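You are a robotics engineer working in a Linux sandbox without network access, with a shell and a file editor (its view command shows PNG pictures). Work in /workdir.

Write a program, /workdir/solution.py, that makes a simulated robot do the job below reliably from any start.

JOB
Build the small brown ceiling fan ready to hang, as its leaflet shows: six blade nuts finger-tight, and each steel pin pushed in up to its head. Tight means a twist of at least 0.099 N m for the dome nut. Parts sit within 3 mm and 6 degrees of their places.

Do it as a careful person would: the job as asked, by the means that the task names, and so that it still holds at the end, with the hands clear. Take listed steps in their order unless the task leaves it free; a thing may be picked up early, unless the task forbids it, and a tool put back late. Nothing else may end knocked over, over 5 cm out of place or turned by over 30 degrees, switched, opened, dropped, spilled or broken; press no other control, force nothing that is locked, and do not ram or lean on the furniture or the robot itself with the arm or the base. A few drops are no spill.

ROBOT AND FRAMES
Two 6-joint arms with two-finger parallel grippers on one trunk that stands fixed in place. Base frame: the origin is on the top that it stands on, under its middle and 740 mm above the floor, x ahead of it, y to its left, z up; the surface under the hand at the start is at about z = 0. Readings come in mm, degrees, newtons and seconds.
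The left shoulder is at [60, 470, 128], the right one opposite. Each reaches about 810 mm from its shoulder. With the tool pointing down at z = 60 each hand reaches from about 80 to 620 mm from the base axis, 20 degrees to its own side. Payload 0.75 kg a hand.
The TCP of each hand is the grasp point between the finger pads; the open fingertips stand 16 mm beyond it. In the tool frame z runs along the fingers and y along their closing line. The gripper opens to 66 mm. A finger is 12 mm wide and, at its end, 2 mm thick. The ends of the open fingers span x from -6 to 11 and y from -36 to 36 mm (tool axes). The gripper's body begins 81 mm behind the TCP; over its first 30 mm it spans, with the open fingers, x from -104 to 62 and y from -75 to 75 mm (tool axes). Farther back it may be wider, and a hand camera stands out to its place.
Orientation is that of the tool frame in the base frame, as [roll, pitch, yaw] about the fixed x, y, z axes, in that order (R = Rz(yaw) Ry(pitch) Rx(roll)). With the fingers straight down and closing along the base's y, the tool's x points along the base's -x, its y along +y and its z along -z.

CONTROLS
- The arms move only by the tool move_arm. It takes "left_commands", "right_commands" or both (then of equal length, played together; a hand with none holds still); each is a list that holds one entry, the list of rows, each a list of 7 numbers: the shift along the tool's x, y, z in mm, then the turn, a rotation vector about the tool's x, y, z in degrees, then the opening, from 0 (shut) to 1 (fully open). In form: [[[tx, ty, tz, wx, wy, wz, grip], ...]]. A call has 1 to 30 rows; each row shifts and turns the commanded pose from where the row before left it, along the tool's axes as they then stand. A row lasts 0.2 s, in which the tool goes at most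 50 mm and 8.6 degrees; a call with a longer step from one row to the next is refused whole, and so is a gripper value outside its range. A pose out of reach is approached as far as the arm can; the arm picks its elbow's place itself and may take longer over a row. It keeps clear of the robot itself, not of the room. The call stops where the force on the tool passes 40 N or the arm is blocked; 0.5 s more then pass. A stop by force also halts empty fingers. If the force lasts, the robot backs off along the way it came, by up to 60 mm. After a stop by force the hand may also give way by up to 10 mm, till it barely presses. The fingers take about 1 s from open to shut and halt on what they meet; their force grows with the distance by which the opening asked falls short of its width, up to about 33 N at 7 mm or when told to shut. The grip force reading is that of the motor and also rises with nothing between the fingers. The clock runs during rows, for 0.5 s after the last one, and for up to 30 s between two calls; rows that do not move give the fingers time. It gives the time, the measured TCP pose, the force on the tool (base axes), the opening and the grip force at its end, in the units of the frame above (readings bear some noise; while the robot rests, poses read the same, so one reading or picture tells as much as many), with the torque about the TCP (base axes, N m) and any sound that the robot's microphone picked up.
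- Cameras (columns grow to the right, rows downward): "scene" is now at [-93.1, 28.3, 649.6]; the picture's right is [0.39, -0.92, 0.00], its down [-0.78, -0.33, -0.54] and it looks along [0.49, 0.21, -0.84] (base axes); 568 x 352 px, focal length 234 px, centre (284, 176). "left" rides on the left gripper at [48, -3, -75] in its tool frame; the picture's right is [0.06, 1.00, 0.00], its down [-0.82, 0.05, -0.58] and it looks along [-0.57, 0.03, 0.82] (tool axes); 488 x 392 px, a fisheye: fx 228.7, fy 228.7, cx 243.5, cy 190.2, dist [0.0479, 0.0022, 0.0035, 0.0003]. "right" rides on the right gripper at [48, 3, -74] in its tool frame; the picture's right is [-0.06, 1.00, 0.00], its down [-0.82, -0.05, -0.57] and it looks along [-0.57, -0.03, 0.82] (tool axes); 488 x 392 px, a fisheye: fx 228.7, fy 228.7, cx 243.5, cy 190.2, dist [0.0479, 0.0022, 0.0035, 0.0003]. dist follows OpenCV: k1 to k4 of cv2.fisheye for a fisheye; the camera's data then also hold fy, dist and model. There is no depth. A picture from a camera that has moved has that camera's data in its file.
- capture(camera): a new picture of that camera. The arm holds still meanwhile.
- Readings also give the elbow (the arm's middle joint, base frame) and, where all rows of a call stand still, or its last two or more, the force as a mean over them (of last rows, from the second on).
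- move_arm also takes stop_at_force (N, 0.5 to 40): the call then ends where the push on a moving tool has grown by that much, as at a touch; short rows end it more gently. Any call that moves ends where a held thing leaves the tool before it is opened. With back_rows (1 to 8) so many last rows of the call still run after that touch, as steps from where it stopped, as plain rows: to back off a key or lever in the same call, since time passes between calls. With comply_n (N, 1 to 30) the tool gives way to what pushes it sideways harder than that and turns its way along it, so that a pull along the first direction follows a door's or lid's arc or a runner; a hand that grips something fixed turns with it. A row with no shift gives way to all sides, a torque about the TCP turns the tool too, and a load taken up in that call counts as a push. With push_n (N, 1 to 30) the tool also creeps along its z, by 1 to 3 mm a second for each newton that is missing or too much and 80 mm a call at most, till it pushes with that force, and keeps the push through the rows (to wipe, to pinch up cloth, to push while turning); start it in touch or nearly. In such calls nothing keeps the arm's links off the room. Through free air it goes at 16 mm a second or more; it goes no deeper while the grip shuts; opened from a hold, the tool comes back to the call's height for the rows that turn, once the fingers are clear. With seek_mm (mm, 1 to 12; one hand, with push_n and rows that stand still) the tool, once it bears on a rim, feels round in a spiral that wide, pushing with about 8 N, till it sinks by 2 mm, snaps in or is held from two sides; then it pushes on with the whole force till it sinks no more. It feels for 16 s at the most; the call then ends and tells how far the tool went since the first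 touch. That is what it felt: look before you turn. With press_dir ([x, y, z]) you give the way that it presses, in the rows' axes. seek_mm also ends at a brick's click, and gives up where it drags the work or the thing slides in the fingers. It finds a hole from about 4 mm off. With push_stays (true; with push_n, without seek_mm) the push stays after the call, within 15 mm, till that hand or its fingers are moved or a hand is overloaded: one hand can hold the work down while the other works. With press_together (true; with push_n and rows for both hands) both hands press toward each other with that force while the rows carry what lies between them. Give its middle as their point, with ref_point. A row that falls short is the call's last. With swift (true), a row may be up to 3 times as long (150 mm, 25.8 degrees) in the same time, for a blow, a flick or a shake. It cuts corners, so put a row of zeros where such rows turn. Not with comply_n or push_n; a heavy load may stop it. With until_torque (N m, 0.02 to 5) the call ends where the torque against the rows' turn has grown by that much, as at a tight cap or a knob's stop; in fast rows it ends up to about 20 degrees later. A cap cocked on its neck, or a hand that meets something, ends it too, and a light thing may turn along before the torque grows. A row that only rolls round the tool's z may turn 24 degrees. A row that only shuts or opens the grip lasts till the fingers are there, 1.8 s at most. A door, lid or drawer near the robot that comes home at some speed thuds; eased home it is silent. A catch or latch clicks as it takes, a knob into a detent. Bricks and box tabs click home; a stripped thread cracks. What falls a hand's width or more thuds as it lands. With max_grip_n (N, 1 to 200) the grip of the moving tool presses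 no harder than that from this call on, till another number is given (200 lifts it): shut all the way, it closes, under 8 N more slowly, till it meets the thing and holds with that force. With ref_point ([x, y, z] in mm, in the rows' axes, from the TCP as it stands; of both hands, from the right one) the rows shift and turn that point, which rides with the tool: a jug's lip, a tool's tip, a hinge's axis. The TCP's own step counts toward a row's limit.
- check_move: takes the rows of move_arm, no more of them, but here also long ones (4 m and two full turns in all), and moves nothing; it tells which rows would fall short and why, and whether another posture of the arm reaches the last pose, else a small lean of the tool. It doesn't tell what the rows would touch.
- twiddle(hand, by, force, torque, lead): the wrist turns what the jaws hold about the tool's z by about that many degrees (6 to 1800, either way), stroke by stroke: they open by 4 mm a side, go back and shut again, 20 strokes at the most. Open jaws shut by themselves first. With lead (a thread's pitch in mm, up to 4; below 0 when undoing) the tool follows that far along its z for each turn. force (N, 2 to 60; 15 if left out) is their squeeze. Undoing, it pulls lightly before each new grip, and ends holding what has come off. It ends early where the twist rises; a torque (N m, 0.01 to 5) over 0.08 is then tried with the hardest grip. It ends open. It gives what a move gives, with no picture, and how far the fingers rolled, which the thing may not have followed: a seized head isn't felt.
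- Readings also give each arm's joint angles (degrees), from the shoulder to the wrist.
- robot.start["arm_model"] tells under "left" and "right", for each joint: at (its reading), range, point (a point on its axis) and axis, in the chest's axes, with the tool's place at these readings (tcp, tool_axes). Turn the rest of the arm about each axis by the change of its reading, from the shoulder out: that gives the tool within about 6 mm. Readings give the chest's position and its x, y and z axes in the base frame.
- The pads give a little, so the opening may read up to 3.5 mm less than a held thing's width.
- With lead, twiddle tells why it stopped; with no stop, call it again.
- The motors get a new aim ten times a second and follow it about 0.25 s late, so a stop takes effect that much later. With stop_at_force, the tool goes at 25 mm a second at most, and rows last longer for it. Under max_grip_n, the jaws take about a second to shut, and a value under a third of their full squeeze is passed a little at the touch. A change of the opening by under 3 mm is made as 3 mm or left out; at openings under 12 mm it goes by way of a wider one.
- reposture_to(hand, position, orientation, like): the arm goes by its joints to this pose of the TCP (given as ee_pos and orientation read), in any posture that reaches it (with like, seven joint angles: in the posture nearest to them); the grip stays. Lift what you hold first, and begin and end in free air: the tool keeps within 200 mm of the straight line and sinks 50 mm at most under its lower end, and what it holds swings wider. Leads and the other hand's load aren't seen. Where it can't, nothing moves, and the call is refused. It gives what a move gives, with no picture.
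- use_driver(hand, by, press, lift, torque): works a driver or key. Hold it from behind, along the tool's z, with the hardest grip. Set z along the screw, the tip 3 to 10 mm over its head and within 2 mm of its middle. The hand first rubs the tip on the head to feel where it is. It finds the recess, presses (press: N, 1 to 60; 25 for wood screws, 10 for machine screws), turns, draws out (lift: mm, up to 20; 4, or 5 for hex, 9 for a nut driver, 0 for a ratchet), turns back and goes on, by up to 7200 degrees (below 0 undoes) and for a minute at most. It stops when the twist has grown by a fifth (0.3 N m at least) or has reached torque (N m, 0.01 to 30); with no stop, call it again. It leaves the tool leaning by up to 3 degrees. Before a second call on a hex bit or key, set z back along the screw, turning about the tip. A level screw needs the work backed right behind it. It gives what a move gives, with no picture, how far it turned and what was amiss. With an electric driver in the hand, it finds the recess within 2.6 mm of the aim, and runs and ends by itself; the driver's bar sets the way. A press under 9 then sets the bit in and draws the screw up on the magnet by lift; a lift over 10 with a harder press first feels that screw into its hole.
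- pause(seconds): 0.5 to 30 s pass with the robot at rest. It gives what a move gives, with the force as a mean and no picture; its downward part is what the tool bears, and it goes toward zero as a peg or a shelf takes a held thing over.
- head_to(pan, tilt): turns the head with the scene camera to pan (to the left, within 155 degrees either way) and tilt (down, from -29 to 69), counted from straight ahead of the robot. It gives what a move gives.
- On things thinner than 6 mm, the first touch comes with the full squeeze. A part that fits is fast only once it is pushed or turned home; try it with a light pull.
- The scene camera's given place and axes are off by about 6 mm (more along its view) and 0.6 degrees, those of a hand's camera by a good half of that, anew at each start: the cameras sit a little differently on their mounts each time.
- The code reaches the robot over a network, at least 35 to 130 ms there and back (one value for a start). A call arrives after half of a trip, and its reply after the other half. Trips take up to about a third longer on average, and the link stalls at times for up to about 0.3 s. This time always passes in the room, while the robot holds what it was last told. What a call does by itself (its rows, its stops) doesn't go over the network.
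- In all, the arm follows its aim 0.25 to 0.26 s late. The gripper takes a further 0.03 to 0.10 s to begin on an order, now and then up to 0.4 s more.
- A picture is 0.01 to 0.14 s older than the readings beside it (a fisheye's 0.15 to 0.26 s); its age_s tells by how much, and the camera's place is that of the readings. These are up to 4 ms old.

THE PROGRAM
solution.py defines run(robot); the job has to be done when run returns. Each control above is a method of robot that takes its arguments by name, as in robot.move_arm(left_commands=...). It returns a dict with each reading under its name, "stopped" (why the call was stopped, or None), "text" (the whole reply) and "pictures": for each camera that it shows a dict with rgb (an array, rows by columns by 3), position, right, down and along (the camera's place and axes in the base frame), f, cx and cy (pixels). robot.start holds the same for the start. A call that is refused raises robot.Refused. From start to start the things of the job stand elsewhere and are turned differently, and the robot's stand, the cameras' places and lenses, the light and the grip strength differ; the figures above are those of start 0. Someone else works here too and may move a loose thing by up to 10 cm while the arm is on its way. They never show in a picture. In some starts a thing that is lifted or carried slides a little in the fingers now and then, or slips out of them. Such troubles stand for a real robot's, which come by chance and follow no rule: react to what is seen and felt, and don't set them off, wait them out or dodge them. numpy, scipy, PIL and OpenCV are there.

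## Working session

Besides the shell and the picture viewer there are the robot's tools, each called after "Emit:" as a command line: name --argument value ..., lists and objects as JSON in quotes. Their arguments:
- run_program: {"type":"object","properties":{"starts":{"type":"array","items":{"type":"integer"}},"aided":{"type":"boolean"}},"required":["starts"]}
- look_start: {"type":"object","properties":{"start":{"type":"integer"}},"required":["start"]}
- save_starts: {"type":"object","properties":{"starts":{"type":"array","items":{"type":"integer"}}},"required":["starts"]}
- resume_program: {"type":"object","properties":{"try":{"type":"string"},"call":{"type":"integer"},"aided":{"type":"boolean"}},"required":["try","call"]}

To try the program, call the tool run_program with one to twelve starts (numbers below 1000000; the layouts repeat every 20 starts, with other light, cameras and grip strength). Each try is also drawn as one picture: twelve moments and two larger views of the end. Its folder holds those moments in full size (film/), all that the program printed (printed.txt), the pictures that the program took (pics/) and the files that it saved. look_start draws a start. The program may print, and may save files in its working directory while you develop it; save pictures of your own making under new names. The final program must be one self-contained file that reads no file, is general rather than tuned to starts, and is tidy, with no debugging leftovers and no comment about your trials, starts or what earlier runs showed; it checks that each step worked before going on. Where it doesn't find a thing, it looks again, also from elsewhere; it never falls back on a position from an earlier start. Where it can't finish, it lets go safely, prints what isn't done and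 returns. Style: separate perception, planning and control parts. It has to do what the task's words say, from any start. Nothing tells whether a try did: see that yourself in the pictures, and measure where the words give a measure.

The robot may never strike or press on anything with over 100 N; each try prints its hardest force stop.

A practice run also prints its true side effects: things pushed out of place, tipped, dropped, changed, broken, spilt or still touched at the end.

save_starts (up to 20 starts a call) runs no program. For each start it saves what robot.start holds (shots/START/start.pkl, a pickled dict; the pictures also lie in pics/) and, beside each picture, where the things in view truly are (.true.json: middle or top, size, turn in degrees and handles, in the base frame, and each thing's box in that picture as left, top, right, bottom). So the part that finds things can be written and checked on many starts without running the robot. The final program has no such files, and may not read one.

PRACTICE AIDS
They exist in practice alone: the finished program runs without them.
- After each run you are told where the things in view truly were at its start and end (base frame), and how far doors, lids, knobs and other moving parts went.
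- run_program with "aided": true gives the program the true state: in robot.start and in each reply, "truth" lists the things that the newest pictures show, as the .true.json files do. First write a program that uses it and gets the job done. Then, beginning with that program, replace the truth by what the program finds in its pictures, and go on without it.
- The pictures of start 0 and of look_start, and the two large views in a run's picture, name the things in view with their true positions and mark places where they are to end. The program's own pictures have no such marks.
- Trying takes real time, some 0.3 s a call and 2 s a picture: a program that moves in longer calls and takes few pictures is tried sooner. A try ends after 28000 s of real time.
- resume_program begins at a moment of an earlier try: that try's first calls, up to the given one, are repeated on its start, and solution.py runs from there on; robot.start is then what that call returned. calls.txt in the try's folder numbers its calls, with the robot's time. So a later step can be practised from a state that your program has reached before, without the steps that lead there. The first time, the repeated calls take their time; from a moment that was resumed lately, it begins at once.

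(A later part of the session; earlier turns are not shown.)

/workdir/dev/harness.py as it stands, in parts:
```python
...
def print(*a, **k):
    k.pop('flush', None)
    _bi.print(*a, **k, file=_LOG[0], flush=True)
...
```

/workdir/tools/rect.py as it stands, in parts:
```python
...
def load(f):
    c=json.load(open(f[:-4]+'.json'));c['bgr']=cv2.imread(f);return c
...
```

```bash
cd /workdir; cat src/b_parts.py src/e_scene.py
```

```text
# ======================================================================================
# The parts of the kit and the shape of the hand
# ======================================================================================

BROWN, STEEL, BRASS, BLACK, CREAM, SHADE = range(6)

DECK, STUD_TOP, STUD_RADIUS, STUD_SIDE = 72.0, 88.5, 68.48, 22.25
COLLAR, SPINDLE_TOP = 110.0, 138.0
PLATE, ROD_LENGTH, PIN_LENGTH = 6.4, 190.0, 38.0
ROD_HOLES, SHACKLE_HOLES = (15.0, 177.0), (15.0, 50.0)
SPINDLE_BORES, ROD_BORES = [(COLLAR + ROD_HOLES[0], 7.5)], list(zip(ROD_HOLES, (14, 10)))
FINGERTIP, FULL_OPENING = 16.0, 66.0


def drum(*levels, sides=16):
    """Corners of a convex turned lump, from (radius, height) pairs."""
    a = np.arange(sides) * 2 * np.pi / sides
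    return np.vstack([np.c_[r * np.cos(a), r * np.sin(a), z + 0 * a] for r, z in levels])


def brick(xs, ys, zs):
    return np.array([(x, y, z) for x in xs for y in ys for z in zs], float)


def mirrored(points):
    return np.array([(x, side * y, z) for x, y, z in points for side in (-1, 1)], float)


def cross_hole(height, barrel, paint=SHADE):
    return sum((hole(3.2, paint, barrel).at(shift(z=height) @ turn(x=a)) for a in (90, -90)), Mesh())


class Kind:
    """A kind of part: its looks, the convex lumps that it fills, its symmetry about z and how clearly it shows."""

    def __init__(self, name, paint, mesh, lumps, core, period=0, clarity=1.0):
        self.name, self.paint, self.mesh, self.period, self.clarity = name, paint, mesh, period, clarity
        self.lumps = [Lump(points) for points in lumps]
        self.core = np.array(core, float)
        self.skin = np.vstack([lump.skin for lump in self.lumps])
        self.middle = (self.skin.min(0) + self.skin.max(0)) / 2
        self.radius = np.linalg.norm(self.skin - self.middle, axis=1).max()


def stud_pairs():
    """Seats of the blades in the motor's frame."""
    return [turn(z=a) @ shift(STUD_RADIUS, 0, DECK) for a in (180, 300, 60)]


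def make_motor():
    mesh = lathe([(0, 30), (66, 30), (70, 58), (88, 64), (88, DECK), (50, DECK), (50, 86), (30, 95), (12, 98),
                  (12, COLLAR), (0, COLLAR)], BROWN, 48).keep(lambda p: p[:, 2] > 62)
    mesh += lathe([(0, COLLAR), (7.5, COLLAR), (7.5, SPINDLE_TOP - 1.7), (5.8, SPINDLE_TOP), (0, SPINDLE_TOP)],
                  STEEL, 24) + cross_hole(COLLAR + ROD_HOLES[0], 7.5)
    lumps = [drum((74.5, 0), (74.5, 62), sides=32), drum((88.3, 62), (88.3, DECK), sides=32),
             drum((50, DECK), (50, 86), (30, 95), (12, 98)), drum((12, 98), (12, COLLAR)),
             drum((7.5, COLLAR), (7.5, SPINDLE_TOP))]
    height = STUD_TOP - DECK
    stud = lathe([(0, 0), (3.75, 0), (3.75, height - 1), (2.75, height), (0, height)], STEEL, 12)
    for seat in stud_pairs():
        for y in (-STUD_SIDE, STUD_SIDE):
            mesh += stud.at(seat @ shift(y=y))
            lumps.append(apply(seat @ shift(y=y), drum((3.75, 0), (3.75, height), sides=8)))
    return Kind("motor", BROWN, mesh, lumps, drum((80, DECK), (55, 74), (25, 90), sides=9), 120)


def make_blade():
    plate = brick((-11.8, 14), (-33, 33), (0, PLATE))
    neck = mirrored([(12, 10.5, 0), (12, 10.5, 5), (25.5, 10.5, 16.5), (59, 10.5, 16.5), (104, 10.5, 6.6),
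                     (104, 10.5, 0)])
    rim = [(60, 30), (70, 36), (209, 40), (225, 34), (232, 12)]
    vane = mirrored([(x, y, z) for x, y in rim for z in (0, 1)] + [(62, 10, 5.5), (228, 10, 5.5)])
    mesh = hull(plate, BROWN) + hull(neck, BROWN) + hull(vane, BROWN)
    for side in (-1, 1):
        mesh += hole(4.1, SHADE).at(shift(0, side * STUD_SIDE, PLATE))
        mesh += mark([(x, 6 * side + y, 5.5) for x, y in ((125, -1.35), (212, -1.35), (212, 1.35), (125, 1.35))],
                     EZ, BRASS)
    core = mirrored([(0, 12, 4), (0, 29, 4), (25, 4, 9), (45, 4, 9)] + [(x, 26, 2) for x in range(75, 226, 30)])
    return Kind("blade", BROWN, mesh, [plate, neck, vane], core, 360)


def make_nut():
    dome = [(6.25 * np.cos(a), 8.75 + 6.25 * np.sin(a)) for a in np.linspace(0, np.pi / 2, 7)]
    mesh = lathe([(0, 0), (7.5, 0), (7.5, 8.7), (0, 8.7)], BRASS, 6) + lathe([(0, 8.7)] + dome, BRASS, 16)
    return Kind("nut", BRASS, mesh, [drum((7.5, 0), (7.5, 8.7), (3.5, 15), sides=8)],
                drum((3, 5), (2, 10), sides=3), 60)


def make_rod():
    mesh = lathe([(0, 0), (14, 0), (14, 36), (10, 36), (10, ROD_LENGTH - 1.5), (8.5, ROD_LENGTH), (0, ROD_LENGTH)],
                 BROWN) + cross_hole(ROD_HOLES[0], 14) + cross_hole(ROD_HOLES[1], 10, STEEL)
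    return Kind("rod", BROWN, mesh, [drum((14, 0), (14, 36)), drum((10, 36), (10, ROD_LENGTH))],
                [(0, 0, z) for z in range(10, 190, 17)], 180)


def make_pin():
    """The pin's origin is under its head, and z runs to its point."""
    mesh = lathe([(0, -9.5), (5.4, -9.5), (6.25, -8.65), (6.25, 0), (3, 0), (3, 34.7), (0.8, PIN_LENGTH),
                  (0, PIN_LENGTH)], STEEL, 16)
    lumps = [drum((6.25, -9.5), (6.25, 0), sides=8), drum((3, 0), (3, PIN_LENGTH), sides=6)]
    return Kind("pin", STEEL, mesh, lumps, [(0, 0, z) for z in (-7, -5, -3, 5, 13, 21, 29)])


def make_bell():
    mesh = lathe([(42, 0), (45, 0), (33, 43), (17, 52), (17, 66), (11, 66), (11, 49), (31, 41), (42, 0)], BROWN)
    return Kind("bell canopy", BROWN, mesh, [drum((45, 0), (33, 43), (17, 52)), drum((17, 52), (17, 66))],
                drum((36, 14), (29, 40), (15, 58), sides=6))


def make_ring():
    mesh = lathe([(11, 0), (18, 0), (18, 12), (11, 12), (11, 0)], CREAM).plain()
    face = mark(drum((18.05, 0), sides=32), EZ, CREAM) + mark(drum((11.03, 0), sides=32)[::-1], EZ, CREAM)
    mesh += face.at(shift(z=12)) + face.at(turn(x=180))
    return Kind("trim ring", CREAM, mesh, [drum((18, 0), (18, 12))], drum((14.5, 10), sides=8))


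def make_cup():
    mesh = lathe([(11, 0), (17, 0), (17, 12), (44, 38.6), (44, 54), (41, 54), (41, 39), (14.6, 13.6), (11, 13.6),
                  (11, 0)], BROWN)
    return Kind("cup canopy", BROWN, mesh, [drum((17, 0), (17, 12)), drum((17, 12), (44, 38.6), (44, 54))],
                drum((38, 48), (24, 26), sides=8))


def make_shackle():
    mesh = lathe([(0, 0), (14, 0), (14, 29.5), (0, 29.5)], STEEL) + cross_hole(SHACKLE_HOLES[0], 14)
    for side in (-1, 1):
        mesh += box((-12, 12), (10.5 * side, 14 * side), (29, 61), STEEL)
        slope = hull(mirrored([(side * x, 14, z) for x, z in ((0, 29), (14, 29), (14, 42), (0, 31))]), STEEL)
        mesh += slope.keep(lambda p: abs(p[:, 0]) > 1)
        for y in (-14, 10.5):
            mesh += hole(3.2, SHADE).at(shift(0, side * y, SHACKLE_HOLES[1]) @ turn(x=90 * side))
    lumps = [drum((14, 0), (14, 29)), brick((-14, 14), (-14, 14), (29, 42)), brick((-12, 12), (-14, 14), (42, 61))]
    return Kind("shackle", STEEL, mesh, lumps, drum((7, 34), (9, 46), (11, 58), sides=4), 180, 0.7)


def make_reel():
    half = [(4.3, 9.5), (13, 9.5), (15, 8.2), (15, 6), (11, 2.2)]
    profile = [(r, -z) for r, z in half] + half[::-1] + [(4.3, -9.5)]
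    return Kind("reel", BLACK, lathe(profile, BLACK, 24), [drum((15, -9.5), (15, 9.5))],
                drum((8, -4), (8, 4), sides=4))


MOTOR, BLADE, NUT, ROD, PIN = make_motor(), make_blade(), make_nut(), make_rod(), make_pin()
BELL, RING, CUP, SHACKLE, REEL = make_bell(), make_ring(), make_cup(), make_shackle(), make_reel()

KIT = {BLADE: 3, ROD: 1, BELL: 1, CUP: 1, RING: 1, REEL: 1, PIN: 3, NUT: 6, SHACKLE: 1}

# The ways in which each part may rest: its pose over the table, the turn that repeats it, and the lumps of its holder
RESTS = {kind: [(np.eye(4), kind.period, [])] for kind in (MOTOR, BLADE, BELL, CUP, RING, SHACKLE, NUT)}
RESTS[ROD] = [(shift(z=10), 180, [Lump(brick((-23, 23), (-23, 23), (0, 10))), Lump(drum((7, 10), (7, 38)))])]
RESTS[PIN] = [(shift(z=14.3) @ turn(x=90), 360, [Lump(brick((-22, 22), (-40, 11), (0, 8)))])]
RESTS[REEL] = [(shift(z=23) @ turn(x=90), 180, [Lump(brick((-19, 19), (-16, 16), (0, 13)))]), (shift(z=9.5), 0, [])]

# A finger's sections along the tool's z: z, x from and to, y from and to (beyond half the opening)
FINGER = np.array([(16, -1, 9.8, 0, 2), (0, -6.6, 12.5, 1.4, 9), (-38, -20, 20, 5, 27), (-53, -26, 29, 6.5, 35),
                   (-62, -24, 26, 2, 40), (-79, -20, 20, 0, 42)], float)
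FINGER_EDGES = np.array([(9.6, -0.15, 15.8), (-0.8, -0.15, 16), (-26, 6.7, -54.9), (18.3, 6.1, -38.2),
                         (21, 28.9, -45.2)])
HAND_BODY = [brick((-18, 18), (-76, 76), (-103, -79)), brick((18, 62), (-23, 23), (-100, -78)),
             brick((-106, -18), (-23, 23), (-138, -98)), drum((38, -103), (38, -200), sides=10)]


def finger_corners(width, side):
    return np.array([(x, side * (y + width / 2), z) for z, x0, x1, y0, y1 in FINGER
                     for x, y in ((x0, y0), (x1, y0), (x1, y1), (x0, y1))]).reshape(-1, 4, 3)


# ======================================================================================
# Perception: finding the parts on the table
# ======================================================================================

TABLE_AREA = (90.0, 620.0, -420.0, 540.0)
LEAST_MERIT = {PIN: 1.25, NUT: 1.15, SHACKLE: 0.7}


class Thing:
    """A part and where it is. It is loose until it is fitted to the fan, and firm once it has no play there."""

    def __init__(self, kind, T):
        self.kind, self.T, self.fitted, self.firm = kind, T, False, False
        self.play = np.zeros((6, 6))

    @property
    def middle(self):
        return apply(self.T, self.kind.middle)


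def on_table(T, place, yaw, height=0.6, tilt=0.4):
    """A guess for a resting part, with the doubt about its place and its heading."""
    return T, spread([place, place, height, tilt, tilt, yaw], pose(T[:3, 3]), T)


def level(T):
    """The nearest pose that stands upright on the table."""
    return shift(T[0, 3], T[1, 3]) @ turn(z=heading(T[:3, 0]))


def blockers_of(things):
    return np.vstack([np.zeros((0, 3, 3))] + [apply(t.T, t.kind.mesh.triangles) for t in things])


def lumps_of(things):
    return [(lump, t.T) for t in things for lump in t.kind.lumps]


def around(point, reach):
    return (max(point[0] - reach, TABLE_AREA[0]), min(point[0] + reach, TABLE_AREA[1]),
            max(point[1] - reach, TABLE_AREA[2]), min(point[1] + reach, TABLE_AREA[3]))


class TableMap:
    """Several views laid flat on levels over the table, without the lumps that are known already."""

    def __init__(self, views, lumps, area, step, border):
        self.views, self.step, self.border = views, step, int(border / step) + 2
        self.xs, self.ys = (np.arange(low - self.border * step, high + self.border * step, step)
                            for low, high in (area[:2], area[2:]))
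        self.layers, self.masks = {}, [view.free.copy() for view in views]
        for view, mask in zip(views, self.masks):
            for lump, T in lumps:
                points = apply(T, lump.skin)
                ahead = points[unit(points - view.eye) @ view.T[:3, 2] > 0.2]
                if len(ahead) > 2:
                    blank(mask, view.project(ahead), 3)

    def layer(self, paint, z):
        """How much each place on that level looks like the paint, and how well it is seen."""
        if (paint, z) not in self.layers:
            points = np.dstack(np.broadcast_arrays(self.xs[:, None], self.ys, z))
            total = seen = 0
            for view, mask in zip(self.views, self.masks):
                k = view.pixels(view.project(points))
                weight = mask.ravel()[k] * 400.0 / np.linalg.norm(points - view.eye, axis=2)
                total, seen = total + weight * view.paint(paint).ravel()[k], seen + weight
            self.layers[paint, z] = np.float32([total, seen]) / np.float32(seen + 0.1)
        return self.layers[paint, z]

    def mean(self, paint, points):
        total, b = 0, self.border
        for x, y, z in points:
            i, j = round(x / self.step), round(y / self.step)
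            layer = self.layer(paint, 2 * self.step * round(z / self.step / 2))
            total = total + layer[:, b + i:len(self.xs) - b + i, b + j:len(self.ys) - b + j]
        return total[0] / np.maximum(total[1], 0.6 * len(points))

    def peaks(self, kind, rest, period, count):
        """The poses at which a part's paint fills its inside and stops at its border."""
        skin = apply(rest, kind.skin)
        directions = drum((1, 0), sides=12)
        halo = skin[(skin @ directions.T).argmax(0)] + max(6.0, 2 * self.step) * directions
        halo[:, 2] = apply(rest, kind.core)[:, 2].mean()
        oblong = np.ptp(skin[:, :2], axis=0).max() > 1.7 * np.ptp(skin[:, :2], axis=0).min()
        yaws = np.arange(0, period, 6 if kind.radius > 60 else 15) if oblong else [0]
        scores = []
        for yaw in yaws:
            sides = np.array([self.mean(kind.paint, side) for side in apply(turn(z=yaw), halo).reshape(4, 3, 3)])
            inside = self.mean(kind.paint, apply(turn(z=yaw) @ rest, kind.core))
            scores.append(inside - 0.5 * sides.mean(0) - 0.5 * sides.max(0))
        scores = np.array(scores)
        best = blurred(scores.max(0), 0.7)
        size = 2 * int(0.4 * np.ptp(skin[:, :2], axis=0).min() / self.step) + 3
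        tops = np.argwhere((best >= cv2.dilate(best, np.ones((size, size)))) & (best > 0.05))
        tops = sorted(tops, key=lambda ij: -best[tuple(ij)])[:count]
        return [(best[i, j], shift(self.xs[i + self.border], self.ys[j + self.border])
                 @ turn(z=yaws[scores[:, i, j].argmax()]) @ rest, oblong) for i, j in tops]


def best_views(views, kind, T, blockers, count):
    """The views that show most of a part, from near enough to tell it from other things."""
    views = [view for view in views if distance(view.T, T) < 330 + 6.5 * kind.radius]
    sizes = [len(o) * o.spacing for o in (Outline(view, kind.mesh, T, blockers, 80) for view in views)]
    return [views[k] for k in np.argsort(sizes)[::-1][:count] if sizes[k] > 12]


def turned(T, yaw, about=None):
    """T turned about an upright line through a point, or through its origin."""
    about = T[:3, 3] if about is None else about
    return pose(about) @ turn(z=yaw) @ pose(-about) @ T


def headings(kind, T, period, oblong, place):
    """Guesses that cover the headings which a part found at about T may have."""
    if not period:
        return [on_table(T, place, 0.1)]
    yaws = np.arange(0, period, 180 if oblong else 15)
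    return [on_table(turned(T, yaw, apply(T, kind.middle)), place, 6) for yaw in yaws]


def overlaps(kind, T, things):
    core = apply(T, kind.core)
    return any(((apply(inv(t.T), core) @ lump.planes[:, :3].T + lump.planes[:, 3]).max(1) < 1).mean() > 0.3
               for t in things for lump in t.kind.lumps)


def detect(kind, views, known, count, area=TABLE_AREA, fixtures=()):
    """Up to count parts of a kind that rest within an area; each comes with its fit and its holder."""
    step = 4.0 if kind.radius > 40 else 2.0
    table = TableMap(views, lumps_of(known) + list(fixtures), area, step, np.abs(kind.skin).max() + 25)
    blockers, found = blockers_of(known), []
    for rest, period, holder in RESTS[kind]:
        for score, T, oblong in table.peaks(kind, rest, period, 2 * count + 3):
            chosen = best_views(views, kind, T, blockers, 3)
            if chosen:
                result = fit(kind.mesh, headings(kind, T, period, oblong, step + 1.5), chosen, blockers)
                result.merit = result.support + 0.5 * result.contrast + 0.5 * score
                base = level(result.T @ inv(rest))
                result.T, result.holder = base @ rest, [(lump, base) for lump in holder]
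                found.append(result)
    taken, results = list(known), []
    for result in sorted(found, key=lambda r: -r.merit):
        if len(results) < count and result.merit > LEAST_MERIT.get(kind, 0.95) and not overlaps(kind, result.T, taken):
            taken.append(Thing(kind, result.T))
            results.append(result)
    return results


def drilled(T, holes, views, yaws):
    """T turned by that one of the yaws which lays its y along some cross holes: pairs of height and barrel radius."""
    disc = np.vstack([drum((1.2, 0), sides=4), drum((2.6, 0), sides=8)])

    def plainness(yaw):
        total = 0.0
        for (height, barrel), side, view in itertools.product(holes, (-1, 1), views):
            X = T @ turn(z=yaw)
            mouth = apply(X, np.c_[disc[:, 0], side * np.sqrt(barrel ** 2 - disc[:, 0] ** 2), height + disc[:, 1]])
            sight = view.eye - mouth.mean(0)
            if angle_between(sight, side * X[:3, 1]) < 68 and view.shows(mouth).all():
                colours = lookup(view.colour(), view.project(mouth + np.outer((0, -7, 7), X[:3, 2])[:, None]))
                contrast = np.linalg.norm((colours[1:] - colours[0]) * (3, 1.5, 1), axis=2).min(0)
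                total += np.minimum(contrast, 0.8).mean() / np.linalg.norm(sight)
        return total
    return T @ turn(z=max(yaws, key=plainness))


def find_backdrop(view):
    """Lumps for the leaflet and the other pale boards that stand behind the parts, leaning back."""
    xs, lumps = np.arange(330, 900, 4), []
    for y in np.arange(TABLE_AREA[2], 440, 30):
        points = brick(xs, y + np.arange(0, 31, 10), [0]).reshape(len(xs), -1, 3)
        pale = lookup(np.maximum(view.paint(STEEL), view.paint(CREAM)), view.project(points))
        onward = cv2.blur(pale, (1, 25), anchor=(0, 0))
        hits = ((pale > 0.6) & (onward > 0.7)).any(1)
        if hits.any():
            x = xs[hits.argmax()] - 3
            corners = [(x + dx, y + dy, z) for dx, z in ((0, 0), (200, 0), (115, 310), (200, 310)) for dy in (0, 30)]
            lumps.append((Lump(np.array(corners, float), 100), np.eye(4)))
    return lumps
```

```bash
cd /workdir; for s in 20 21 23 25 26 27 28 29; do echo "--- $s"; grep -E "^==|^trouble|Trouble|maxrss|stop" runs/029_start$s/log.txt | cut -c1-170 | head -24; done
```

```text
--- 20
== surveyed  call 46  t 75  cpu 19  wall {'reposture_to': 1, 'move_arm': 52, 'capture': 34}
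trouble: the right hand is held back
== done blade#0  call 117  t 227  cpu 39  wall {'reposture_to': 2, 'move_arm': 159, 'capture': 57}
   #162 move_arm: stopped in row 8 (left hand): the torque grew by the amount asked; the commanded pose is now the measured one
== done nut#1  call 185  t 365  cpu 41  wall {'reposture_to': 2, 'move_arm': 305, 'capture': 69}
   #238 move_arm: stopped in row 10 (left hand): the torque grew by the amount asked; the commanded pose is now the measured one
== done nut#2  call 259  t 510  cpu 42  wall {'reposture_to': 3, 'move_arm': 456, 'capture': 79}
== done blade#3  call 308  t 592  cpu 46  wall {'reposture_to': 4, 'move_arm': 530, 'capture': 95}
maxrss 288 calls 309 t 596.3 cpu 46 {'reposture_to': 4, 'move_arm': 533, 'capture': 95}
--- 21
== surveyed  call 43  t 71  cpu 18  wall {'reposture_to': 1, 'move_arm': 49, 'capture': 38}
== done rod#9  call 81  t 144  cpu 20  wall {'reposture_to': 1, 'move_arm': 100, 'capture': 52}
trouble: the pin does not go in up to its head
== done pin#10  call 236  t 365  cpu 23  wall {'reposture_to': 1, 'move_arm': 306, 'capture': 77}
== done bell canopy#11  call 270  t 420  cpu 25  wall {'reposture_to': 1, 'move_arm': 361, 'capture': 86}
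== done trim ring#12  call 296  t 460  cpu 27  wall {'reposture_to': 1, 'move_arm': 406, 'capture': 97}
== done cup canopy#13  call 321  t 500  cpu 29  wall {'reposture_to': 1, 'move_arm': 450, 'capture': 107}
== done shackle#14  call 349  t 546  cpu 30  wall {'reposture_to': 1, 'move_arm': 498, 'capture': 117}
== done pin#15  call 429  t 654  cpu 33  wall {'reposture_to': 1, 'move_arm': 628, 'capture': 147}
trouble: the reel does not go in
trouble: the reel does not go in
== done reel#16  call 690  t 989  cpu 41  wall {'reposture_to': 1, 'move_arm': 1284, 'capture': 227}
    stopped = self.send(aims, rest, **options)
maxrss 299 calls 742 t 1053.8 cpu 44 {'reposture_to': 1, 'move_arm': 1385, 'capture': 247}
--- 23
== surveyed  call 43  t 70  cpu 18  wall {'reposture_to': 1, 'move_arm': 48, 'capture': 35}
== done rod#9  call 76  t 135  cpu 19  wall {'reposture_to': 1, 'move_arm': 94, 'capture': 48}
== done pin#10  call 176  t 279  cpu 22  wall {'reposture_to': 1, 'move_arm': 225, 'capture': 66}
== done bell canopy#11  call 206  t 329  cpu 24  wall {'reposture_to': 1, 'move_arm': 278, 'capture': 76}
== done trim ring#12  call 244  t 385  cpu 26  wall {'reposture_to': 1, 'move_arm': 341, 'capture': 89}
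== done cup canopy#13  call 267  t 421  cpu 28  wall {'reposture_to': 1, 'move_arm': 384, 'capture': 99}
== done shackle#14  call 294  t 464  cpu 29  wall {'reposture_to': 1, 'move_arm': 431, 'capture': 109}
== done pin#15  call 378  t 581  cpu 31  wall {'reposture_to': 1, 'move_arm': 583, 'capture': 131}
== done reel#16  call 409  t 631  cpu 34  wall {'reposture_to': 1, 'move_arm': 634, 'capture': 141}
   #489 move_arm: stopped in row 1 (left hand): the held thing left the tool; the commanded pose is now the measured one
== done pin#17  call 523  t 806  cpu 37  wall {'reposture_to': 2, 'move_arm': 861, 'capture': 156}
maxrss 287 calls 525 t 814.1 cpu 37 {'reposture_to': 2, 'move_arm': 869, 'capture': 156}
--- 25
== surveyed  call 42  t 67  cpu 18  wall {'reposture_to': 1, 'move_arm': 45, 'capture': 34}
== done rod#9  call 76  t 132  cpu 19  wall {'reposture_to': 1, 'move_arm': 92, 'capture': 46}
   #172 move_arm: stopped in row 3 (left hand): the held thing left the tool; the commanded pose is now the measured one
== done pin#10  call 177  t 271  cpu 21  wall {'reposture_to': 1, 'move_arm': 226, 'capture': 63}
trouble: the bell canopy is not where it was
== done bell canopy#11  call 215  t 339  cpu 25  wall {'reposture_to': 3, 'move_arm': 291, 'capture': 77}
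== done trim ring#12  call 241  t 382  cpu 27  wall {'reposture_to': 3, 'move_arm': 337, 'capture': 87}
== done cup canopy#13  call 273  t 429  cpu 30  wall {'reposture_to': 3, 'move_arm': 391, 'capture': 99}
   #282 move_arm: stopped in row 10 (left hand): the held thing left the tool; the commanded pose is now the measured one
trouble: the left arm was stopped: stopped in row 10 (left hand): the held thing left the tool; the commanded pose is now the measured one
trouble: the shackle is not where it was
trouble: the shackle is not where it was
    raise Trouble(str(trouble))
<run_path>.Trouble: the shackle is not where it was
maxrss 282 calls 301 t 480.4 cpu 33 {'reposture_to': 4, 'move_arm': 427, 'capture': 108}
--- 26
== surveyed  call 45  t 72  cpu 18  wall {'reposture_to': 1, 'move_arm': 50, 'capture': 35}
trouble: the nut has moved
trouble: no way to move the nut aside
trouble: no way to move the nut aside
trouble: no way to move the nut aside
trouble: no way to move the nut aside
trouble: no way to move the nut aside
    raise Trouble(f"no way to move the {thing.kind.name} aside")
<run_path>.Trouble: no way to move the nut aside
    raise Trouble(str(trouble))
<run_path>.Trouble: no way to move the nut aside
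maxrss 284 calls 82 t 156.9 cpu 148 {'reposture_to': 2, 'move_arm': 107, 'capture': 51}
--- 27
== surveyed  call 62  t 126  cpu 20  wall {'reposture_to': 1, 'move_arm': 82, 'capture': 46}
== done rod#9  call 96  t 171  cpu 21  wall {'reposture_to': 1, 'move_arm': 121, 'capture': 58}
== done pin#10  call 159  t 255  cpu 23  wall {'reposture_to': 1, 'move_arm': 205, 'capture': 74}
trouble: the bell canopy is not where it was
== done bell canopy#11  call 199  t 321  cpu 27  wall {'reposture_to': 1, 'move_arm': 274, 'capture': 88}
== done trim ring#12  call 239  t 375  cpu 29  wall {'reposture_to': 1, 'move_arm': 332, 'capture': 100}
== done cup canopy#13  call 267  t 421  cpu 31  wall {'reposture_to': 1, 'move_arm': 385, 'capture': 111}
== done shackle#14  call 297  t 466  cpu 32  wall {'reposture_to': 1, 'move_arm': 432, 'capture': 120}
trouble: the pin does not go in up to its head
trouble: the pin does not go in up to its head
trouble: the pin does not go in up to its head
    raise Trouble("the pin does not go in up to its head")
<run_path>.Trouble: the pin does not go in up to its head
    raise Trouble(str(trouble))
<run_path>.Trouble: the pin does not go in up to its head
maxrss 304 calls 588 t 845.6 cpu 39 {'reposture_to': 1, 'move_arm': 911, 'capture': 159}
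--- 28
== surveyed  call 44  t 70  cpu 18  wall {'reposture_to': 1, 'move_arm': 49, 'capture': 36}
== done blade#0  call 69  t 122  cpu 19  wall {'reposture_to': 1, 'move_arm': 84, 'capture': 44}
   #108 move_arm: stopped in row 5 (left hand): the force on the tool passed its limit at 46 N (the readings are from after the stop); the commanded pose is now the measu
trouble: the nut does not take to its stud
trouble: the nut does not take to its stud
   #194 move_arm: stopped in row 11 (left hand): the torque grew by the amount asked; the commanded pose is now the measured one
== done nut#1  call 214  t 366  cpu 23  wall {'reposture_to': 2, 'move_arm': 325, 'capture': 75}
   #266 move_arm: stopped in row 9 (left hand): the torque grew by the amount asked; the commanded pose is now the measured one
trouble: the left hand is held back
   #282 move_arm: stopped in row 3 (left hand): the torque grew by the amount asked; the commanded pose is now the measured one
== done nut#2  call 299  t 523  cpu 25  wall {'reposture_to': 4, 'move_arm': 484, 'capture': 88}
trouble: the left hand is held back
trouble: the left hand is held back
== done blade#3  call 383  t 662  cpu 38  wall {'reposture_to': 5, 'move_arm': 611, 'capture': 117}
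maxrss 300 calls 384 t 666.3 cpu 39 {'reposture_to': 5, 'move_arm': 614, 'capture': 117}
--- 29
== surveyed  call 44  t 69  cpu 17  wall {'reposture_to': 2, 'move_arm': 50, 'capture': 35}
== done rod#9  call 78  t 132  cpu 18  wall {'reposture_to': 2, 'move_arm': 95, 'capture': 47}
== done pin#10  call 121  t 193  cpu 20  wall {'reposture_to': 2, 'move_arm': 151, 'capture': 58}
== done bell canopy#11  call 149  t 237  cpu 22  wall {'reposture_to': 2, 'move_arm': 203, 'capture': 68}
== done trim ring#12  call 176  t 274  cpu 24  wall {'reposture_to': 2, 'move_arm': 246, 'capture': 78}
== done cup canopy#13  call 200  t 310  cpu 26  wall {'reposture_to': 2, 'move_arm': 290, 'capture': 89}
== done shackle#14  call 243  t 369  cpu 27  wall {'reposture_to': 2, 'move_arm': 368, 'capture': 104}
== done pin#15  call 309  t 458  cpu 29  wall {'reposture_to': 2, 'move_arm': 470, 'capture': 121}
== done reel#16  call 335  t 497  cpu 30  wall {'reposture_to': 2, 'move_arm': 517, 'capture': 131}
   #344 move_arm: stopped in row 10 (left hand): the held thing left the tool; the commanded pose is now the measured one
trouble: the left arm was stopped: stopped in row 10 (left hand): the held thing left the tool; the commanded pose is now the measured one
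trouble: the pin is not where it was
trouble: the pin is not where it was
    raise Trouble(str(trouble))
<run_path>.Trouble: the pin is not where it was
maxrss 286 calls 366 t 563.4 cpu 33 {'reposture_to': 2, 'move_arm': 575, 'capture': 142}
```

```bash
cd /workdir; grep -v "^detect" runs/029_start25/log.txt | sed -n '/done cup/,$p' | cut -c1-220 | head -70; echo ======; grep -v "^detect" runs/029_start29/log.txt | sed -n '/done reel/,$p' | cut -c1-220 | head -50
```

```text
== done cup canopy#13  call 273  t 429  cpu 30  wall {'reposture_to': 3, 'move_arm': 391, 'capture': 99}
> mount shackle#14  @273
> take left shackle(373,404,30) lean24/h-18  @273
   #276 see_loose s0.72 n263 c0.45  moved(tool axes) [ 0.42  0.3   0.47  0.2  -0.1   0.34]
   settle 1 calls -> 0.41
   #282 move_arm: stopped in row 10 (left hand): the held thing left the tool; the commanded pose is now the measured one
trouble: the left arm was stopped: stopped in row 10 (left hand): the held thing left the tool; the commanded pose is now the measured one
> withdraw left  @282
> search shackle [372.38 403.79  76.15]  @285
> mount shackle#14  @291
> take left shackle(419,452,30) lean34/h-43  @291
   #293 see_loose s0.39 n283 c0.14  moved(tool axes) [ 4.27 -6.09 -3.16 -0.17  0.17  0.22]
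trouble: the shackle is not where it was
> withdraw left  @293
> search shackle [419.26 452.99  30.5 ]  @295
> mount shackle#14  @299
> take left shackle(408,451,30) lean34/h34  @299
   #301 see_loose s0.36 n345 c0.14  moved(tool axes) [-2.89 -5.34  1.33 -6.33  0.26 -9.6 ]
trouble: the shackle is not where it was
Traceback (most recent call last):
  File "solution.py", line 2174, in persist
    return step(*arguments)
  File "solution.py", line 2778, in f
    r = f0(self, *a, **k)
  File "solution.py", line 2443, in mount
    self.bring(joint)
    ~~~~~~~~~~^^^^^^^
  File "solution.py", line 2379, in bring
    seat = self.fetch(joint, host)
  File "solution.py", line 2308, in fetch
    self.take(arm, thing, plan[0])
    ~~~~~~~~~^^^^^^^^^^^^^^^^^^^^^
  File "solution.py", line 2778, in f
    r = f0(self, *a, **k)
  File "solution.py", line 1984, in take
    self.see_loose(thing, arm.look())
    ~~~~~~~~~~~~~~^^^^^^^^^^^^^^^^^^^
  File "solution.py", line 1933, in see_loose
    raise Missing(thing)
<run_path>.Missing: the shackle is not where it was

During handling of the above exception, another exception occurred:

Traceback (most recent call last):
  File "solution.py", line 2753, in run
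    experiment(R, job)
    ~~~~~~~~~~^^^^^^^^
  File "solution.py", line 2798, in experiment
    for joint in HANGER_JOINTS: job.persist(job.mount, joint, tries=3)
                                ~~~~~~~~~~~^^^^^^^^^^^^^^^^^^^^^^^^^^^
  File "solution.py", line 2178, in persist
    raise Trouble(str(trouble))
<run_path>.Trouble: the shackle is not where it was

maxrss 282 calls 301 t 480.4 cpu 33 {'reposture_to': 4, 'move_arm': 427, 'capture': 108}
======
== done reel#16  call 335  t 497  cpu 30  wall {'reposture_to': 2, 'move_arm': 517, 'capture': 131}
> mount pin#17  @335
> take left pin(519,405,14) lean29/h-91  @335
   #338 see_loose s0.82 n104 c0.47  moved(tool axes) [ 0.99 -1.59 -1.59 -1.36  0.21 -2.41]
   settle 1 calls -> 0.60
   #344 move_arm: stopped in row 10 (left hand): the held thing left the tool; the commanded pose is now the measured one
trouble: the left arm was stopped: stopped in row 10 (left hand): the held thing left the tool; the commanded pose is now the measured one
> withdraw left  @344
> search pin [518.31 407.19  58.07]  @347
> mount pin#17  @354
> take left pin(516,482,14) lean29/h91  @354
   #356 see_loose s0.33 n104 c0.12  moved(tool axes) [ 0.75 -2.65 -0.59 -2.77  0.09 -4.78]
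trouble: the pin is not where it was
> withdraw left  @356
> search pin [516.63 482.95  14.3 ]  @358
> mount pin#17  @363
> take left pin(519,483,14) lean29/h89  @363
   #366 see_loose s0.34 n101 c0.16  moved(tool axes) [ 0.19 -0.92 -0.28  0.63 -0.37  1.05]
trouble: the pin is not where it was
Traceback (most recent call last):
  File "solution.py", line 2174, in persist
    return step(*arguments)
  File "solution.py", line 2778, in f
    r = f0(self, *a, **k)
  File "solution.py", line 2443, in mount
    self.bring(joint)
    ~~~~~~~~~~^^^^^^^
  File "solution.py", line 2379, in bring
    seat = self.fetch(joint, host)
  File "solution.py", line 2308, in fetch
    self.take(arm, thing, plan[0])
    ~~~~~~~~~^^^^^^^^^^^^^^^^^^^^^
  File "solution.py", line 2778, in f
    r = f0(self, *a, **k)
  File "solution.py", line 1984, in take
    self.see_loose(thing, arm.look())
    ~~~~~~~~~~~~~~^^^^^^^^^^^^^^^^^^^
  File "solution.py", line 1933, in see_loose
    raise Missing(thing)
<run_path>.Missing: the pin is not where it was

During handling of the above exception, another exception occurred:

Traceback (most recent call last):
  File "solution.py", line 2753, in run
    experiment(R, job)
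    ~~~~~~~~~~^^^^^^^^
  File "solution.py", line 2798, in experiment
    for joint in HANGER_JOINTS: job.persist(job.mount, joint, tries=3)
                                ~~~~~~~~~~~^^^^^^^^^^^^^^^^^^^^^^^^^^^
```

```bash
cd /workdir; grep -v "^detect" runs/029_start25/log.txt | sed -n '/done rod/,/done bell/p' | cut -c1-200 | grep -v settle | head -130
```

```text
== done rod#9  call 76  t 132  cpu 19  wall {'reposture_to': 1, 'move_arm': 92, 'capture': 46}
> mount pin#10  @76
> take left pin(438,416,14) lean36/h-88  @76
   #78 see_loose s0.84 n106 c0.48  moved(tool axes) [ 0.01  0.37 -1.8  -0.2   0.56 -0.31]
   #84 see_held s0.87 n77 c0.68  moved(tool axes) [ 0.96 -0.29 -1.48  0.35  0.02  0.38]
   @84 held tool [437.42 443.67  73.9 ] width 11.3 gripF 32.6 F [0.0, 0.1, -3.3] Tq [0.05, -0.11, 0.12] bias [ 0.   -0.03  0.06 -0.07  0.03  0.19]
     hold [ 1.16 -0.22 -2.01  0.35  0.16  0.39]
     truth steel pin [441.0, 410.0, 59.0] yaw -175.0 tilt 90
> insert_pin left pin#10 rod(336,155,205)   @84
> align left rod(336,155,205)  [ 0. 52. -5.]  @84
   #86 see_held s0.89 n78 c0.40  moved(tool axes) [-0.67  0.06  0.84  0.19 -0.46  0.06]
   #86 see_fan s0.84 n470 c0.84  moved(tool axes) [ 0.29 -0.18 -0.14  0.01  0.01 -0.03]
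   #86 see_host s0.93 n120 c0.34  moved(tool axes) [-0.26  0.29  0.14  1.17  0.47  0.47]
   #89 see_rocking s0.87 n425 c0.70  moved(tool axes) [-0.57  1.01 -0.23 -0.02  0.07  0.05]
   rocking [ 0.09 -0.62 -0.07  0.06 -0.05 -0.05]
     truth down rod [335.0, 150.0, 205.0] yaw -90.0 tilt 0
> advance left  [-0.01  1.    0.  ] 31.50  @89
< advance 29.41
   @90  tool [339.27 209.16 138.15] width 11.3 gripF 32.7 F [-4.2, 2.0, 0.4] Tq [0.03, -0.1, 0.03] bias [-0.05 -0.1   0.05  0.06 -0.05  0.08]
   #91 see_rocking s0.91 n405 c0.66  moved(tool axes) [ 2.39  0.08 -1.78  0.08 -0.    0.01]
   rocking [ 0.1  -0.64 -0.03  0.04  0.01 -0.1 ]
     truth down rod [335.0, 150.0, 205.0] yaw -90.0 tilt 0
   #95 see_rocking s0.87 n368 c0.62  moved(tool axes) [ 2.21  0.23 -2.05  0.05 -0.03  0.03]
   rocking [ 0.32 -0.62  0.27  0.02 -0.02 -0.09]
     truth down rod [335.0, 150.0, 205.0] yaw -90.0 tilt 0
   #99 see_rocking s0.88 n355 c0.60  moved(tool axes) [ 2.38  0.13 -1.99  0.02  0.02 -0.  ]
   rocking [ 0.22 -0.52  0.09  0.08 -0.03 -0.06]
     truth down rod [335.0, 150.0, 205.0] yaw -90.0 tilt 0
> press_home pin#10  @102
   #106 see_fan s0.89 n471 c0.67  moved(tool axes) [ 0.05  0.15 -0.06 -0.09  0.03  0.04]
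   #106 see_host s0.88 n318 c0.40  moved(tool axes) [-0.39 -1.22  0.59 -1.61  1.12  1.6 ]
> measure pin#10    @106
   #106 measure s0.97 n75 c0.98  moved(tool axes) [-0.7   1.89 -0.14  1.08 -0.08 -2.73]
< measure [ -1.26  -0.69 -13.36  -1.09   2.73  -0.02]
> pinch  180.00 -45.00 4.00  @106
< pinch 29.30
   #122 see_fan s0.91 n470 c0.67  moved(tool axes) [ 0.04 -0.39 -0.18 -0.08  0.02  0.04]
   #122 see_host s0.90 n322 c0.39  moved(tool axes) [-1.07  0.38 -0.09  0.84  1.2  -0.99]
> measure pin#10    @122
   #122 measure s0.94 n83 c0.96  moved(tool axes) [ 1.44 -3.28  0.2  -1.94 -0.03  3.77]
< measure [  2.22   1.11 -15.17   1.16  -4.08   0.01]
> pinch  180.00 -45.00 2.80  @122
< pinch 29.00
   #137 see_fan s0.91 n467 c0.68  moved(tool axes) [ 0.11  0.1   0.02  0.05  0.03 -0.1 ]
   #137 see_host s0.89 n327 c0.39  moved(tool axes) [-0.4  -2.14  0.74 -1.87  1.23  1.86]
> measure pin#10    @137
   #137 measure s0.94 n85 c0.95  moved(tool axes) [ 0.6  -2.74  0.35 -0.34  0.05  2.08]
< measure [  1.06   0.49 -16.24   1.18  -1.74   0.  ]
> pinch  180.00 -45.00 1.60  @137
< pinch 28.80
   #155 see_fan s0.88 n466 c0.65  moved(tool axes) [ 0.03  0.    0.02 -0.18  0.03  0.07]
   #155 see_host s0.86 n332 c0.39  moved(tool axes) [-1.17  0.34 -0.04  0.55  1.32 -0.64]
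> measure pin#10    @155
   #155 measure s0.99 n86 c0.92  moved(tool axes) [ 1.81 -4.43  0.38 -2.07 -0.01  3.65]
< measure [  2.51   1.16 -16.37   0.98  -4.08   0.01]
> pinch  180.00 -45.00 0.40  @155
< pinch 46.80
   #166 see_fan s0.88 n467 c0.67  moved(tool axes) [-0.18 -0.06 -0.23  0.02  0.04 -0.09]
   #166 see_host s0.87 n323 c0.41  moved(tool axes) [-1.1   1.54 -0.44  1.65  1.16 -1.8 ]
> measure pin#10    @166
   #166 measure s0.95 n73 c0.95  moved(tool axes) [ 1.58  1.47  0.12 -3.63  0.01  3.73]
< measure [ 2.02  1.01 -9.01 -0.05 -5.2   0.02]
> pinch  180.00 -45.00 1.60  @166
   #172 move_arm: stopped in row 3 (left hand): the held thing left the tool; the commanded pose is now the measured one
< pinch 37.20
     truth steel pin [335.0, 150.0, 124.0] yaw 2.0 tilt 90
== done pin#10  call 177  t 271  cpu 21  wall {'reposture_to': 1, 'move_arm': 226, 'capture': 63}
> mount bell canopy#11  @177
> take left bell canopy(282,327,32) lean52/h45  @177
   #182 see_loose s0.23 n369 c-0.04  moved(tool axes) [-2.68  2.35  3.76  0.15 -0.48 -0.2 ]
trouble: the bell canopy is not where it was
> withdraw left  @182
> search bell canopy [282.02 327.17  33.  ]  @184
> mount bell canopy#11  @189
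> take left bell canopy(196,337,32) lean52/h-149  @189
   #191 see_loose s0.76 n367 c0.45  moved(tool axes) [-0.62  0.34  0.24  0.13  0.14 -0.16]
   #198 see_held s0.88 n352 c0.27  moved(tool axes) [ 0.06  0.03 -0.03 -0.17 -0.32  0.64]
   @198 held tool [200.59 338.86 115.23] width 32.6 gripF 32.6 F [0.5, 0.6, -4.2] Tq [0.08, -0.14, 0.0] bias [ 0.    0.11 -0.01  0.    0.02  0.16]
     hold [ 0.28  0.06 -0.11 -0.17 -0.58  0.64]
     truth bell canopy [198.0, 333.0, 79.0] yaw -108.0 tilt 0
> insert left bell canopy#11 rod(336,155,205)   @198
> align left rod(336,155,205)  [  0.   0. 219.]  @198
   #202 see_held s0.90 n350 c0.11  moved(tool axes) [ 0.21 -0.06 -0.2   0.26  0.36  0.17]
   #202 see_fan s0.00 n0 c0.00  moved(tool axes) [-0. -0. -0.  0. -0. -0.]
   #202 see_fan+far s0.00 n0 c0.00  moved(tool axes) [-0. -0. -0.  0. -0. -0.]
   #202 see_host s0.00 n0 c0.00  moved(tool axes) [-0. -0. -0. -0.  0. -0.]
> advance left  [0. 0. 1.] 148.00  @204
< advance 146.71
   @205  tool [336.45 159.13 313.08] width 32.6 gripF 33.4 F [2.9, -2.0, 2.2] Tq [0.11, 0.07, -0.08] bias [ 0.07  0.08 -0.16 -0.04  0.13  0.18]
   #206 see_held s0.89 n349 c0.08  moved(tool axes) [ 0.03 -0.06 -0.05  0.3   0.05  0.21]
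> advance left  [0. 0. 1.] 139.00  @206
< advance 139.17
   @207  tool [336.34 158.9  305.52] width 32.6 gripF 33.1 F [1.9, -0.9, 2.4] Tq [0.08, 0.08, -0.11] bias [ 0.07  0.08 -0.16 -0.04  0.13  0.18]
   #208 see_held s0.86 n346 c0.09  moved(tool axes) [-0.01 -0.03 -0.03  0.11 -0.03  0.08]
> advance left  [0. 0. 1.] -2.50  @208
< advance 1.06
   @210  tool [337.16 158.95 167.36] width 32.6 gripF 32.7 F [-0.1, 2.5, 7.7] Tq [0.15, 0.16, -0.14] bias [ 0.07  0.08 -0.16 -0.04  0.13  0.18]
   #211 see_held s0.79 n307 c-0.05  moved(tool axes) [-0.11  0.05  0.16  0.02 -0.24  0.02]
   #211 see_held+far s0.80 n307 c-0.04  moved(tool axes) [-0.12  0.11  0.23  0.06 -0.24 -0.02]
> inspect bell canopy#11  @214
   #215 see_fan s0.85 n113 c0.64  moved(tool axes) [ 0.32  0.15 -0.44 -0.32 -0.03 -0.31]
   #215 see_host s0.95 n269 c0.33  moved(tool axes) [ 0.2  -0.93  0.46 -1.22 -0.05 -0.9 ]
> measure bell canopy#11    @215
   #215 measure s0.76 n329 c-0.02  moved(tool axes) [-1.73  0.9  -0.6   0.12 -0.07 -0.15]
   #215 measure+far s0.76 n330 c-0.02  moved(tool axes) [-1.72  0.9  -0.64  0.12 -0.09 -0.15]
< measure [ 0.59 -0.7   1.77 -0.06  0.19 -0.  ]
< inspect [ 0.59 -0.7   1.77 -0.06  0.19 -0.  ]
     truth bell canopy [335.0, 149.0, 131.0] yaw -47.0 tilt 0
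== done bell canopy#11  call 215  t 339  cpu 25  wall {'reposture_to': 3, 'move_arm': 291, 'capture': 77}
```

```bash
cd /workdir; grep -l "held thing left" runs/*/log.txt runs/*/printed.txt 2>/dev/null; for f in runs/*/log.txt; do grep -H -B3 "move_arm: stopped.*held thing left" $f | cut -c1-150; done | head -80; cat runs/029_start29/printed.txt; cat runs/029_start25/printed.txt
```

```text
runs/026_start8/log.txt
runs/026_start9/log.txt
runs/029_start23/log.txt
runs/029_start25/log.txt
runs/029_start29/log.txt
runs/016_start0/printed.txt
runs/026_start9/log.txt-   #108 see_host s0.96 n143 c0.51  moved(tool axes) [-0.4  -1.05  0.22  0.25  0.55 -0.53]
runs/026_start9/log.txt-   settle 0 calls -> 0.47
runs/026_start9/log.txt-> advance left  [-0.01  1.    0.  ] 30.00  @110
runs/026_start9/log.txt:   #111 move_arm: stopped in row 8 (left hand): the held thing left the tool; the commanded pose is now the measured one
runs/029_start23/log.txt-> pinch  180.00 -35.00 1.60  @477
runs/029_start23/log.txt-   settle 2 calls -> 0.54
runs/029_start23/log.txt-   settle 1 calls -> 0.64
runs/029_start23/log.txt:   #489 move_arm: stopped in row 1 (left hand): the held thing left the tool; the commanded pose is now the measured one
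runs/029_start25/log.txt-> pinch  180.00 -45.00 1.60  @166
runs/029_start25/log.txt-   settle 0 calls -> 0.28
runs/029_start25/log.txt-   settle 0 calls -> 0.49
runs/029_start25/log.txt:   #172 move_arm: stopped in row 3 (left hand): the held thing left the tool; the commanded pose is now the measured one
--
runs/029_start25/log.txt-> take left shackle(373,404,30) lean24/h-18  @273
runs/029_start25/log.txt-   #276 see_loose s0.72 n263 c0.45  moved(tool axes) [ 0.42  0.3   0.47  0.2  -0.1   0.34]
runs/029_start25/log.txt-   settle 1 calls -> 0.41
runs/029_start25/log.txt:   #282 move_arm: stopped in row 10 (left hand): the held thing left the tool; the commanded pose is now the measured one
runs/029_start29/log.txt-> take left pin(519,405,14) lean29/h-91  @335
runs/029_start29/log.txt-   #338 see_loose s0.82 n104 c0.47  moved(tool axes) [ 0.99 -1.59 -1.59 -1.36  0.21 -2.41]
runs/029_start29/log.txt-   settle 1 calls -> 0.60
runs/029_start29/log.txt:   #344 move_arm: stopped in row 10 (left hand): the held thing left the tool; the commanded pose is now the measured one
ion.py", line 2798, in experiment
    for joint in HANGER_JOINTS: job.persist(job.mount, joint, tries=3)
                                ~~~~~~~~~~~^^^^^^^^^^^^^^^^^^^^^^^^^^^
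  File "solution.py", line 2178, in persist
    raise Trouble(str(trouble))
<run_path>.Trouble: the pin is not where it was

py", line 2798, in experiment
    for joint in HANGER_JOINTS: job.persist(job.mount, joint, tries=3)
                                ~~~~~~~~~~~^^^^^^^^^^^^^^^^^^^^^^^^^^^
  File "solution.py", line 2178, in persist
    raise Trouble(str(trouble))
<run_path>.Trouble: the shackle is not where it was
```

```bash
cd /workdir; cat dev/dbg.py; cat tools/dbg.sh; for s in 25 29; do tail -5 runs/029_start$s/calls.txt; done; python - <<'E'
import pickle
for s in (25,29):
    L=pickle.load(open(f'/workdir/runs/029_start{s}/log.pkl','rb'))
    last=None
    for n in sorted(k for k in L if k!='start'):
        if n<(276 if s==25 else 338): continue
        r=L[n][2]
        for t in r.get('truth',[]) or []:
            if ('shackle' in t['name'] and s==25) or ('pin' in t['name'] and s==29 and t['centre'][2]<100):
                d=(t['name'],t['centre'],t['yaw'],t['tilt'])
                if d!=last: print(s,n,L[n][0],d, t.get('size'))
                last=d
E
```

```text
import sys,pickle,time,glob,json,os;sys.path[:0]=['/workdir/dev']
exec(compile(''.join(open(f).read() for f in sorted(glob.glob('/workdir/src/*.py'))),'/workdir/dev/sol.py','exec'))
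open('/workdir/dev/sol.py','w').write(''.join(open(f).read() for f in sorted(glob.glob('/workdir/src/*.py'))))
np.set_printoptions(precision=2,suppress=True,linewidth=200)
NOB=np.zeros((0,3,3))
def draw(view,items=(),s=2,size=None,centre=None,mask=False,text=''):
    H,W=view.rgb.shape[:2];g=-1 if view.dist is not None else 1
    m=view.size/2 if centre is None else view.project(np.array(centre,float));w,h=(W,H) if size is None else (size,size)
    A=np.array([[g*s,0,s*w/2-g*s*m[0]],[0,g*s,s*h/2-g*s*m[1]]],float);src=view.rgb[...,::-1].copy()
    if mask: src[cv2.morphologyEx(view.free,cv2.MORPH_GRADIENT,np.ones((2,2)))>0]=(255,0,255)
    im=cv2.warpAffine(src,A,(int(w*s),int(h*s)),flags=cv2.INTER_CUBIC)
    for it in items:
        o=Outline(view,it[0],it[1],it[3] if len(it)>3 else NOB,2000)
        for p in view.project(apply(it[1],o.local))@A[:,:2].T+A[:,2]: cv2.circle(im,tuple(p.round().astype(int)),0,it[2] if len(it)>2 else (0,255,0),-1)
    cv2.putText(im,str(text),(3,14),0,.45,(0,255,255));return im
def sheet(ims,cols,out='/workdir/view/a.png'):
    h=max(i.shape[0] for i in ims);w=max(i.shape[1] for i in ims);M=np.zeros((h*-(-len(ims)//cols),w*cols,3),np.uint8)
    for k,i in enumerate(ims): M[k//cols*h:k//cols*h+i.shape[0],k%cols*w:k%cols*w+i.shape[1]]=i
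    cv2.imwrite(out,M)
def start(s): return pickle.load(open(f'/workdir/shots/{s}/start.pkl','rb'))
def readpose(r,side): return pose(r[side+'_ee_pos'],Rotation.from_euler('xyz',r[side+'_orientation'],degrees=True).as_matrix())
exec(open('/workdir/dev/harness.py').read())
def ck(run,n=None):
    f=glob.glob(f'/workdir/runs/{run}*')[0] if '_' not in run else f'/workdir/runs/{run}'
    p=sorted(glob.glob(f+'/ck_*.pkl'),key=lambda p:int(p.split('_')[-1][:-4]))[-1] if n is None else f+'/ck_%03d.pkl'%n
    return _load(p,Replayer(f,int(p.split('_')[-1][:-4])))
def views_of(run,job,upto=None):
    R=Replayer(f'/workdir/runs/{run}'); out=[]
    last=dict(R.start)
    for n in R.log:
        if n!='start': last.update({k:v for k,v in R.log[n][2].items() if 'joint' in k or 'width' in k})
        if n!='start' and R.log[n][0]=='capture' and (upto is None or n<=upto):
            r=R.reply(n); side=R.log[n][1]['camera']
            if side=='scene': continue
            arm=getattr(job,side); pic=r['pictures'][side]; q=arm.chain.solve(given_pose(pic)@inv(arm.calibration.given_mount),arm.chain.angles(last[side+'_joint angles']))
            v=arm.view_of(pic,q,last[side+'_gripper_width']); v.n=n; v.truth=r.get('truth'); v.tool=arm.calibration.tool(q); out.append(v)
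    return out
def true_things(run):
    R=Replayer(f'/workdir/runs/{run}'); T={}
    for n in R.log:
        for t in (R.log[n] if n=='start' else R.log[n][2]).get('truth') or []: T[t['name']+str(t['centre'])]=t
    return list(T.values())
#!/bin/bash
# dbg.sh run : repack all dbg tiles of a run to view/a.png (optional first call, count)
python - "$@" <<'P'
import sys,glob,cv2,numpy as np
d=glob.glob('/workdir/runs/%s*'%sys.argv[1])[0]; skip=int(sys.argv[2]) if len(sys.argv)>2 else 0; n=int(sys.argv[3]) if len(sys.argv)>3 else 12
T=[]
for f in sorted(glob.glob(d+'/dbg_*.jpg'),key=lambda f:int(f.split('_')[-1][:-4])):
    M=cv2.imread(f)
    T+=[t for r in range(0,M.shape[0],520) for c in range(0,2000,500) for t in [M[r:r+520,c:c+500]] if t.mean()>2]
print(len(T),'tiles'); T=T[skip:][:n]; M=np.zeros((520*-(-len(T)//4),500*min(4,len(T)),3),np.uint8)
for k,t in enumerate(T): M[k//4*520:k//4*520+520,k%4*500:k%4*500+500]=t
cv2.imwrite('/workdir/view/a.png',M)
P
297 470.7 s capture
298 475.9 s move_arm
299 476.0 s capture
300 480.4 s move_arm
301 480.5 s capture
362 553.8 s move_arm
363 553.8 s capture
364 561.2 s move_arm
365 563.4 s move_arm
366 563.4 s capture
25 276 capture ('shackle', [375.0, 399.0, 31.0], -109.0, 0) [28.0, 28.0, 61.0]
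25 281 move_arm ('shackle', [375.0, 398.0, 31.0], -110.0, 0) [28.0, 28.0, 61.0]
25 282 move_arm ('shackle', [402.0, 435.0, 14.0], 71.0, 90) [28.0, 28.0, 61.0]
29 338 capture ('steel pin', [520.0, 410.0, 15.0], -177.0, 90) [13.0, 13.0, 48.0]
29 343 move_arm ('steel pin', [520.0, 410.0, 15.0], 1.0, 90) [13.0, 13.0, 48.0]
29 344 move_arm ('steel pin', [516.0, 486.0, 5.0], -155.0, 84) [13.0, 13.0, 48.0]
```

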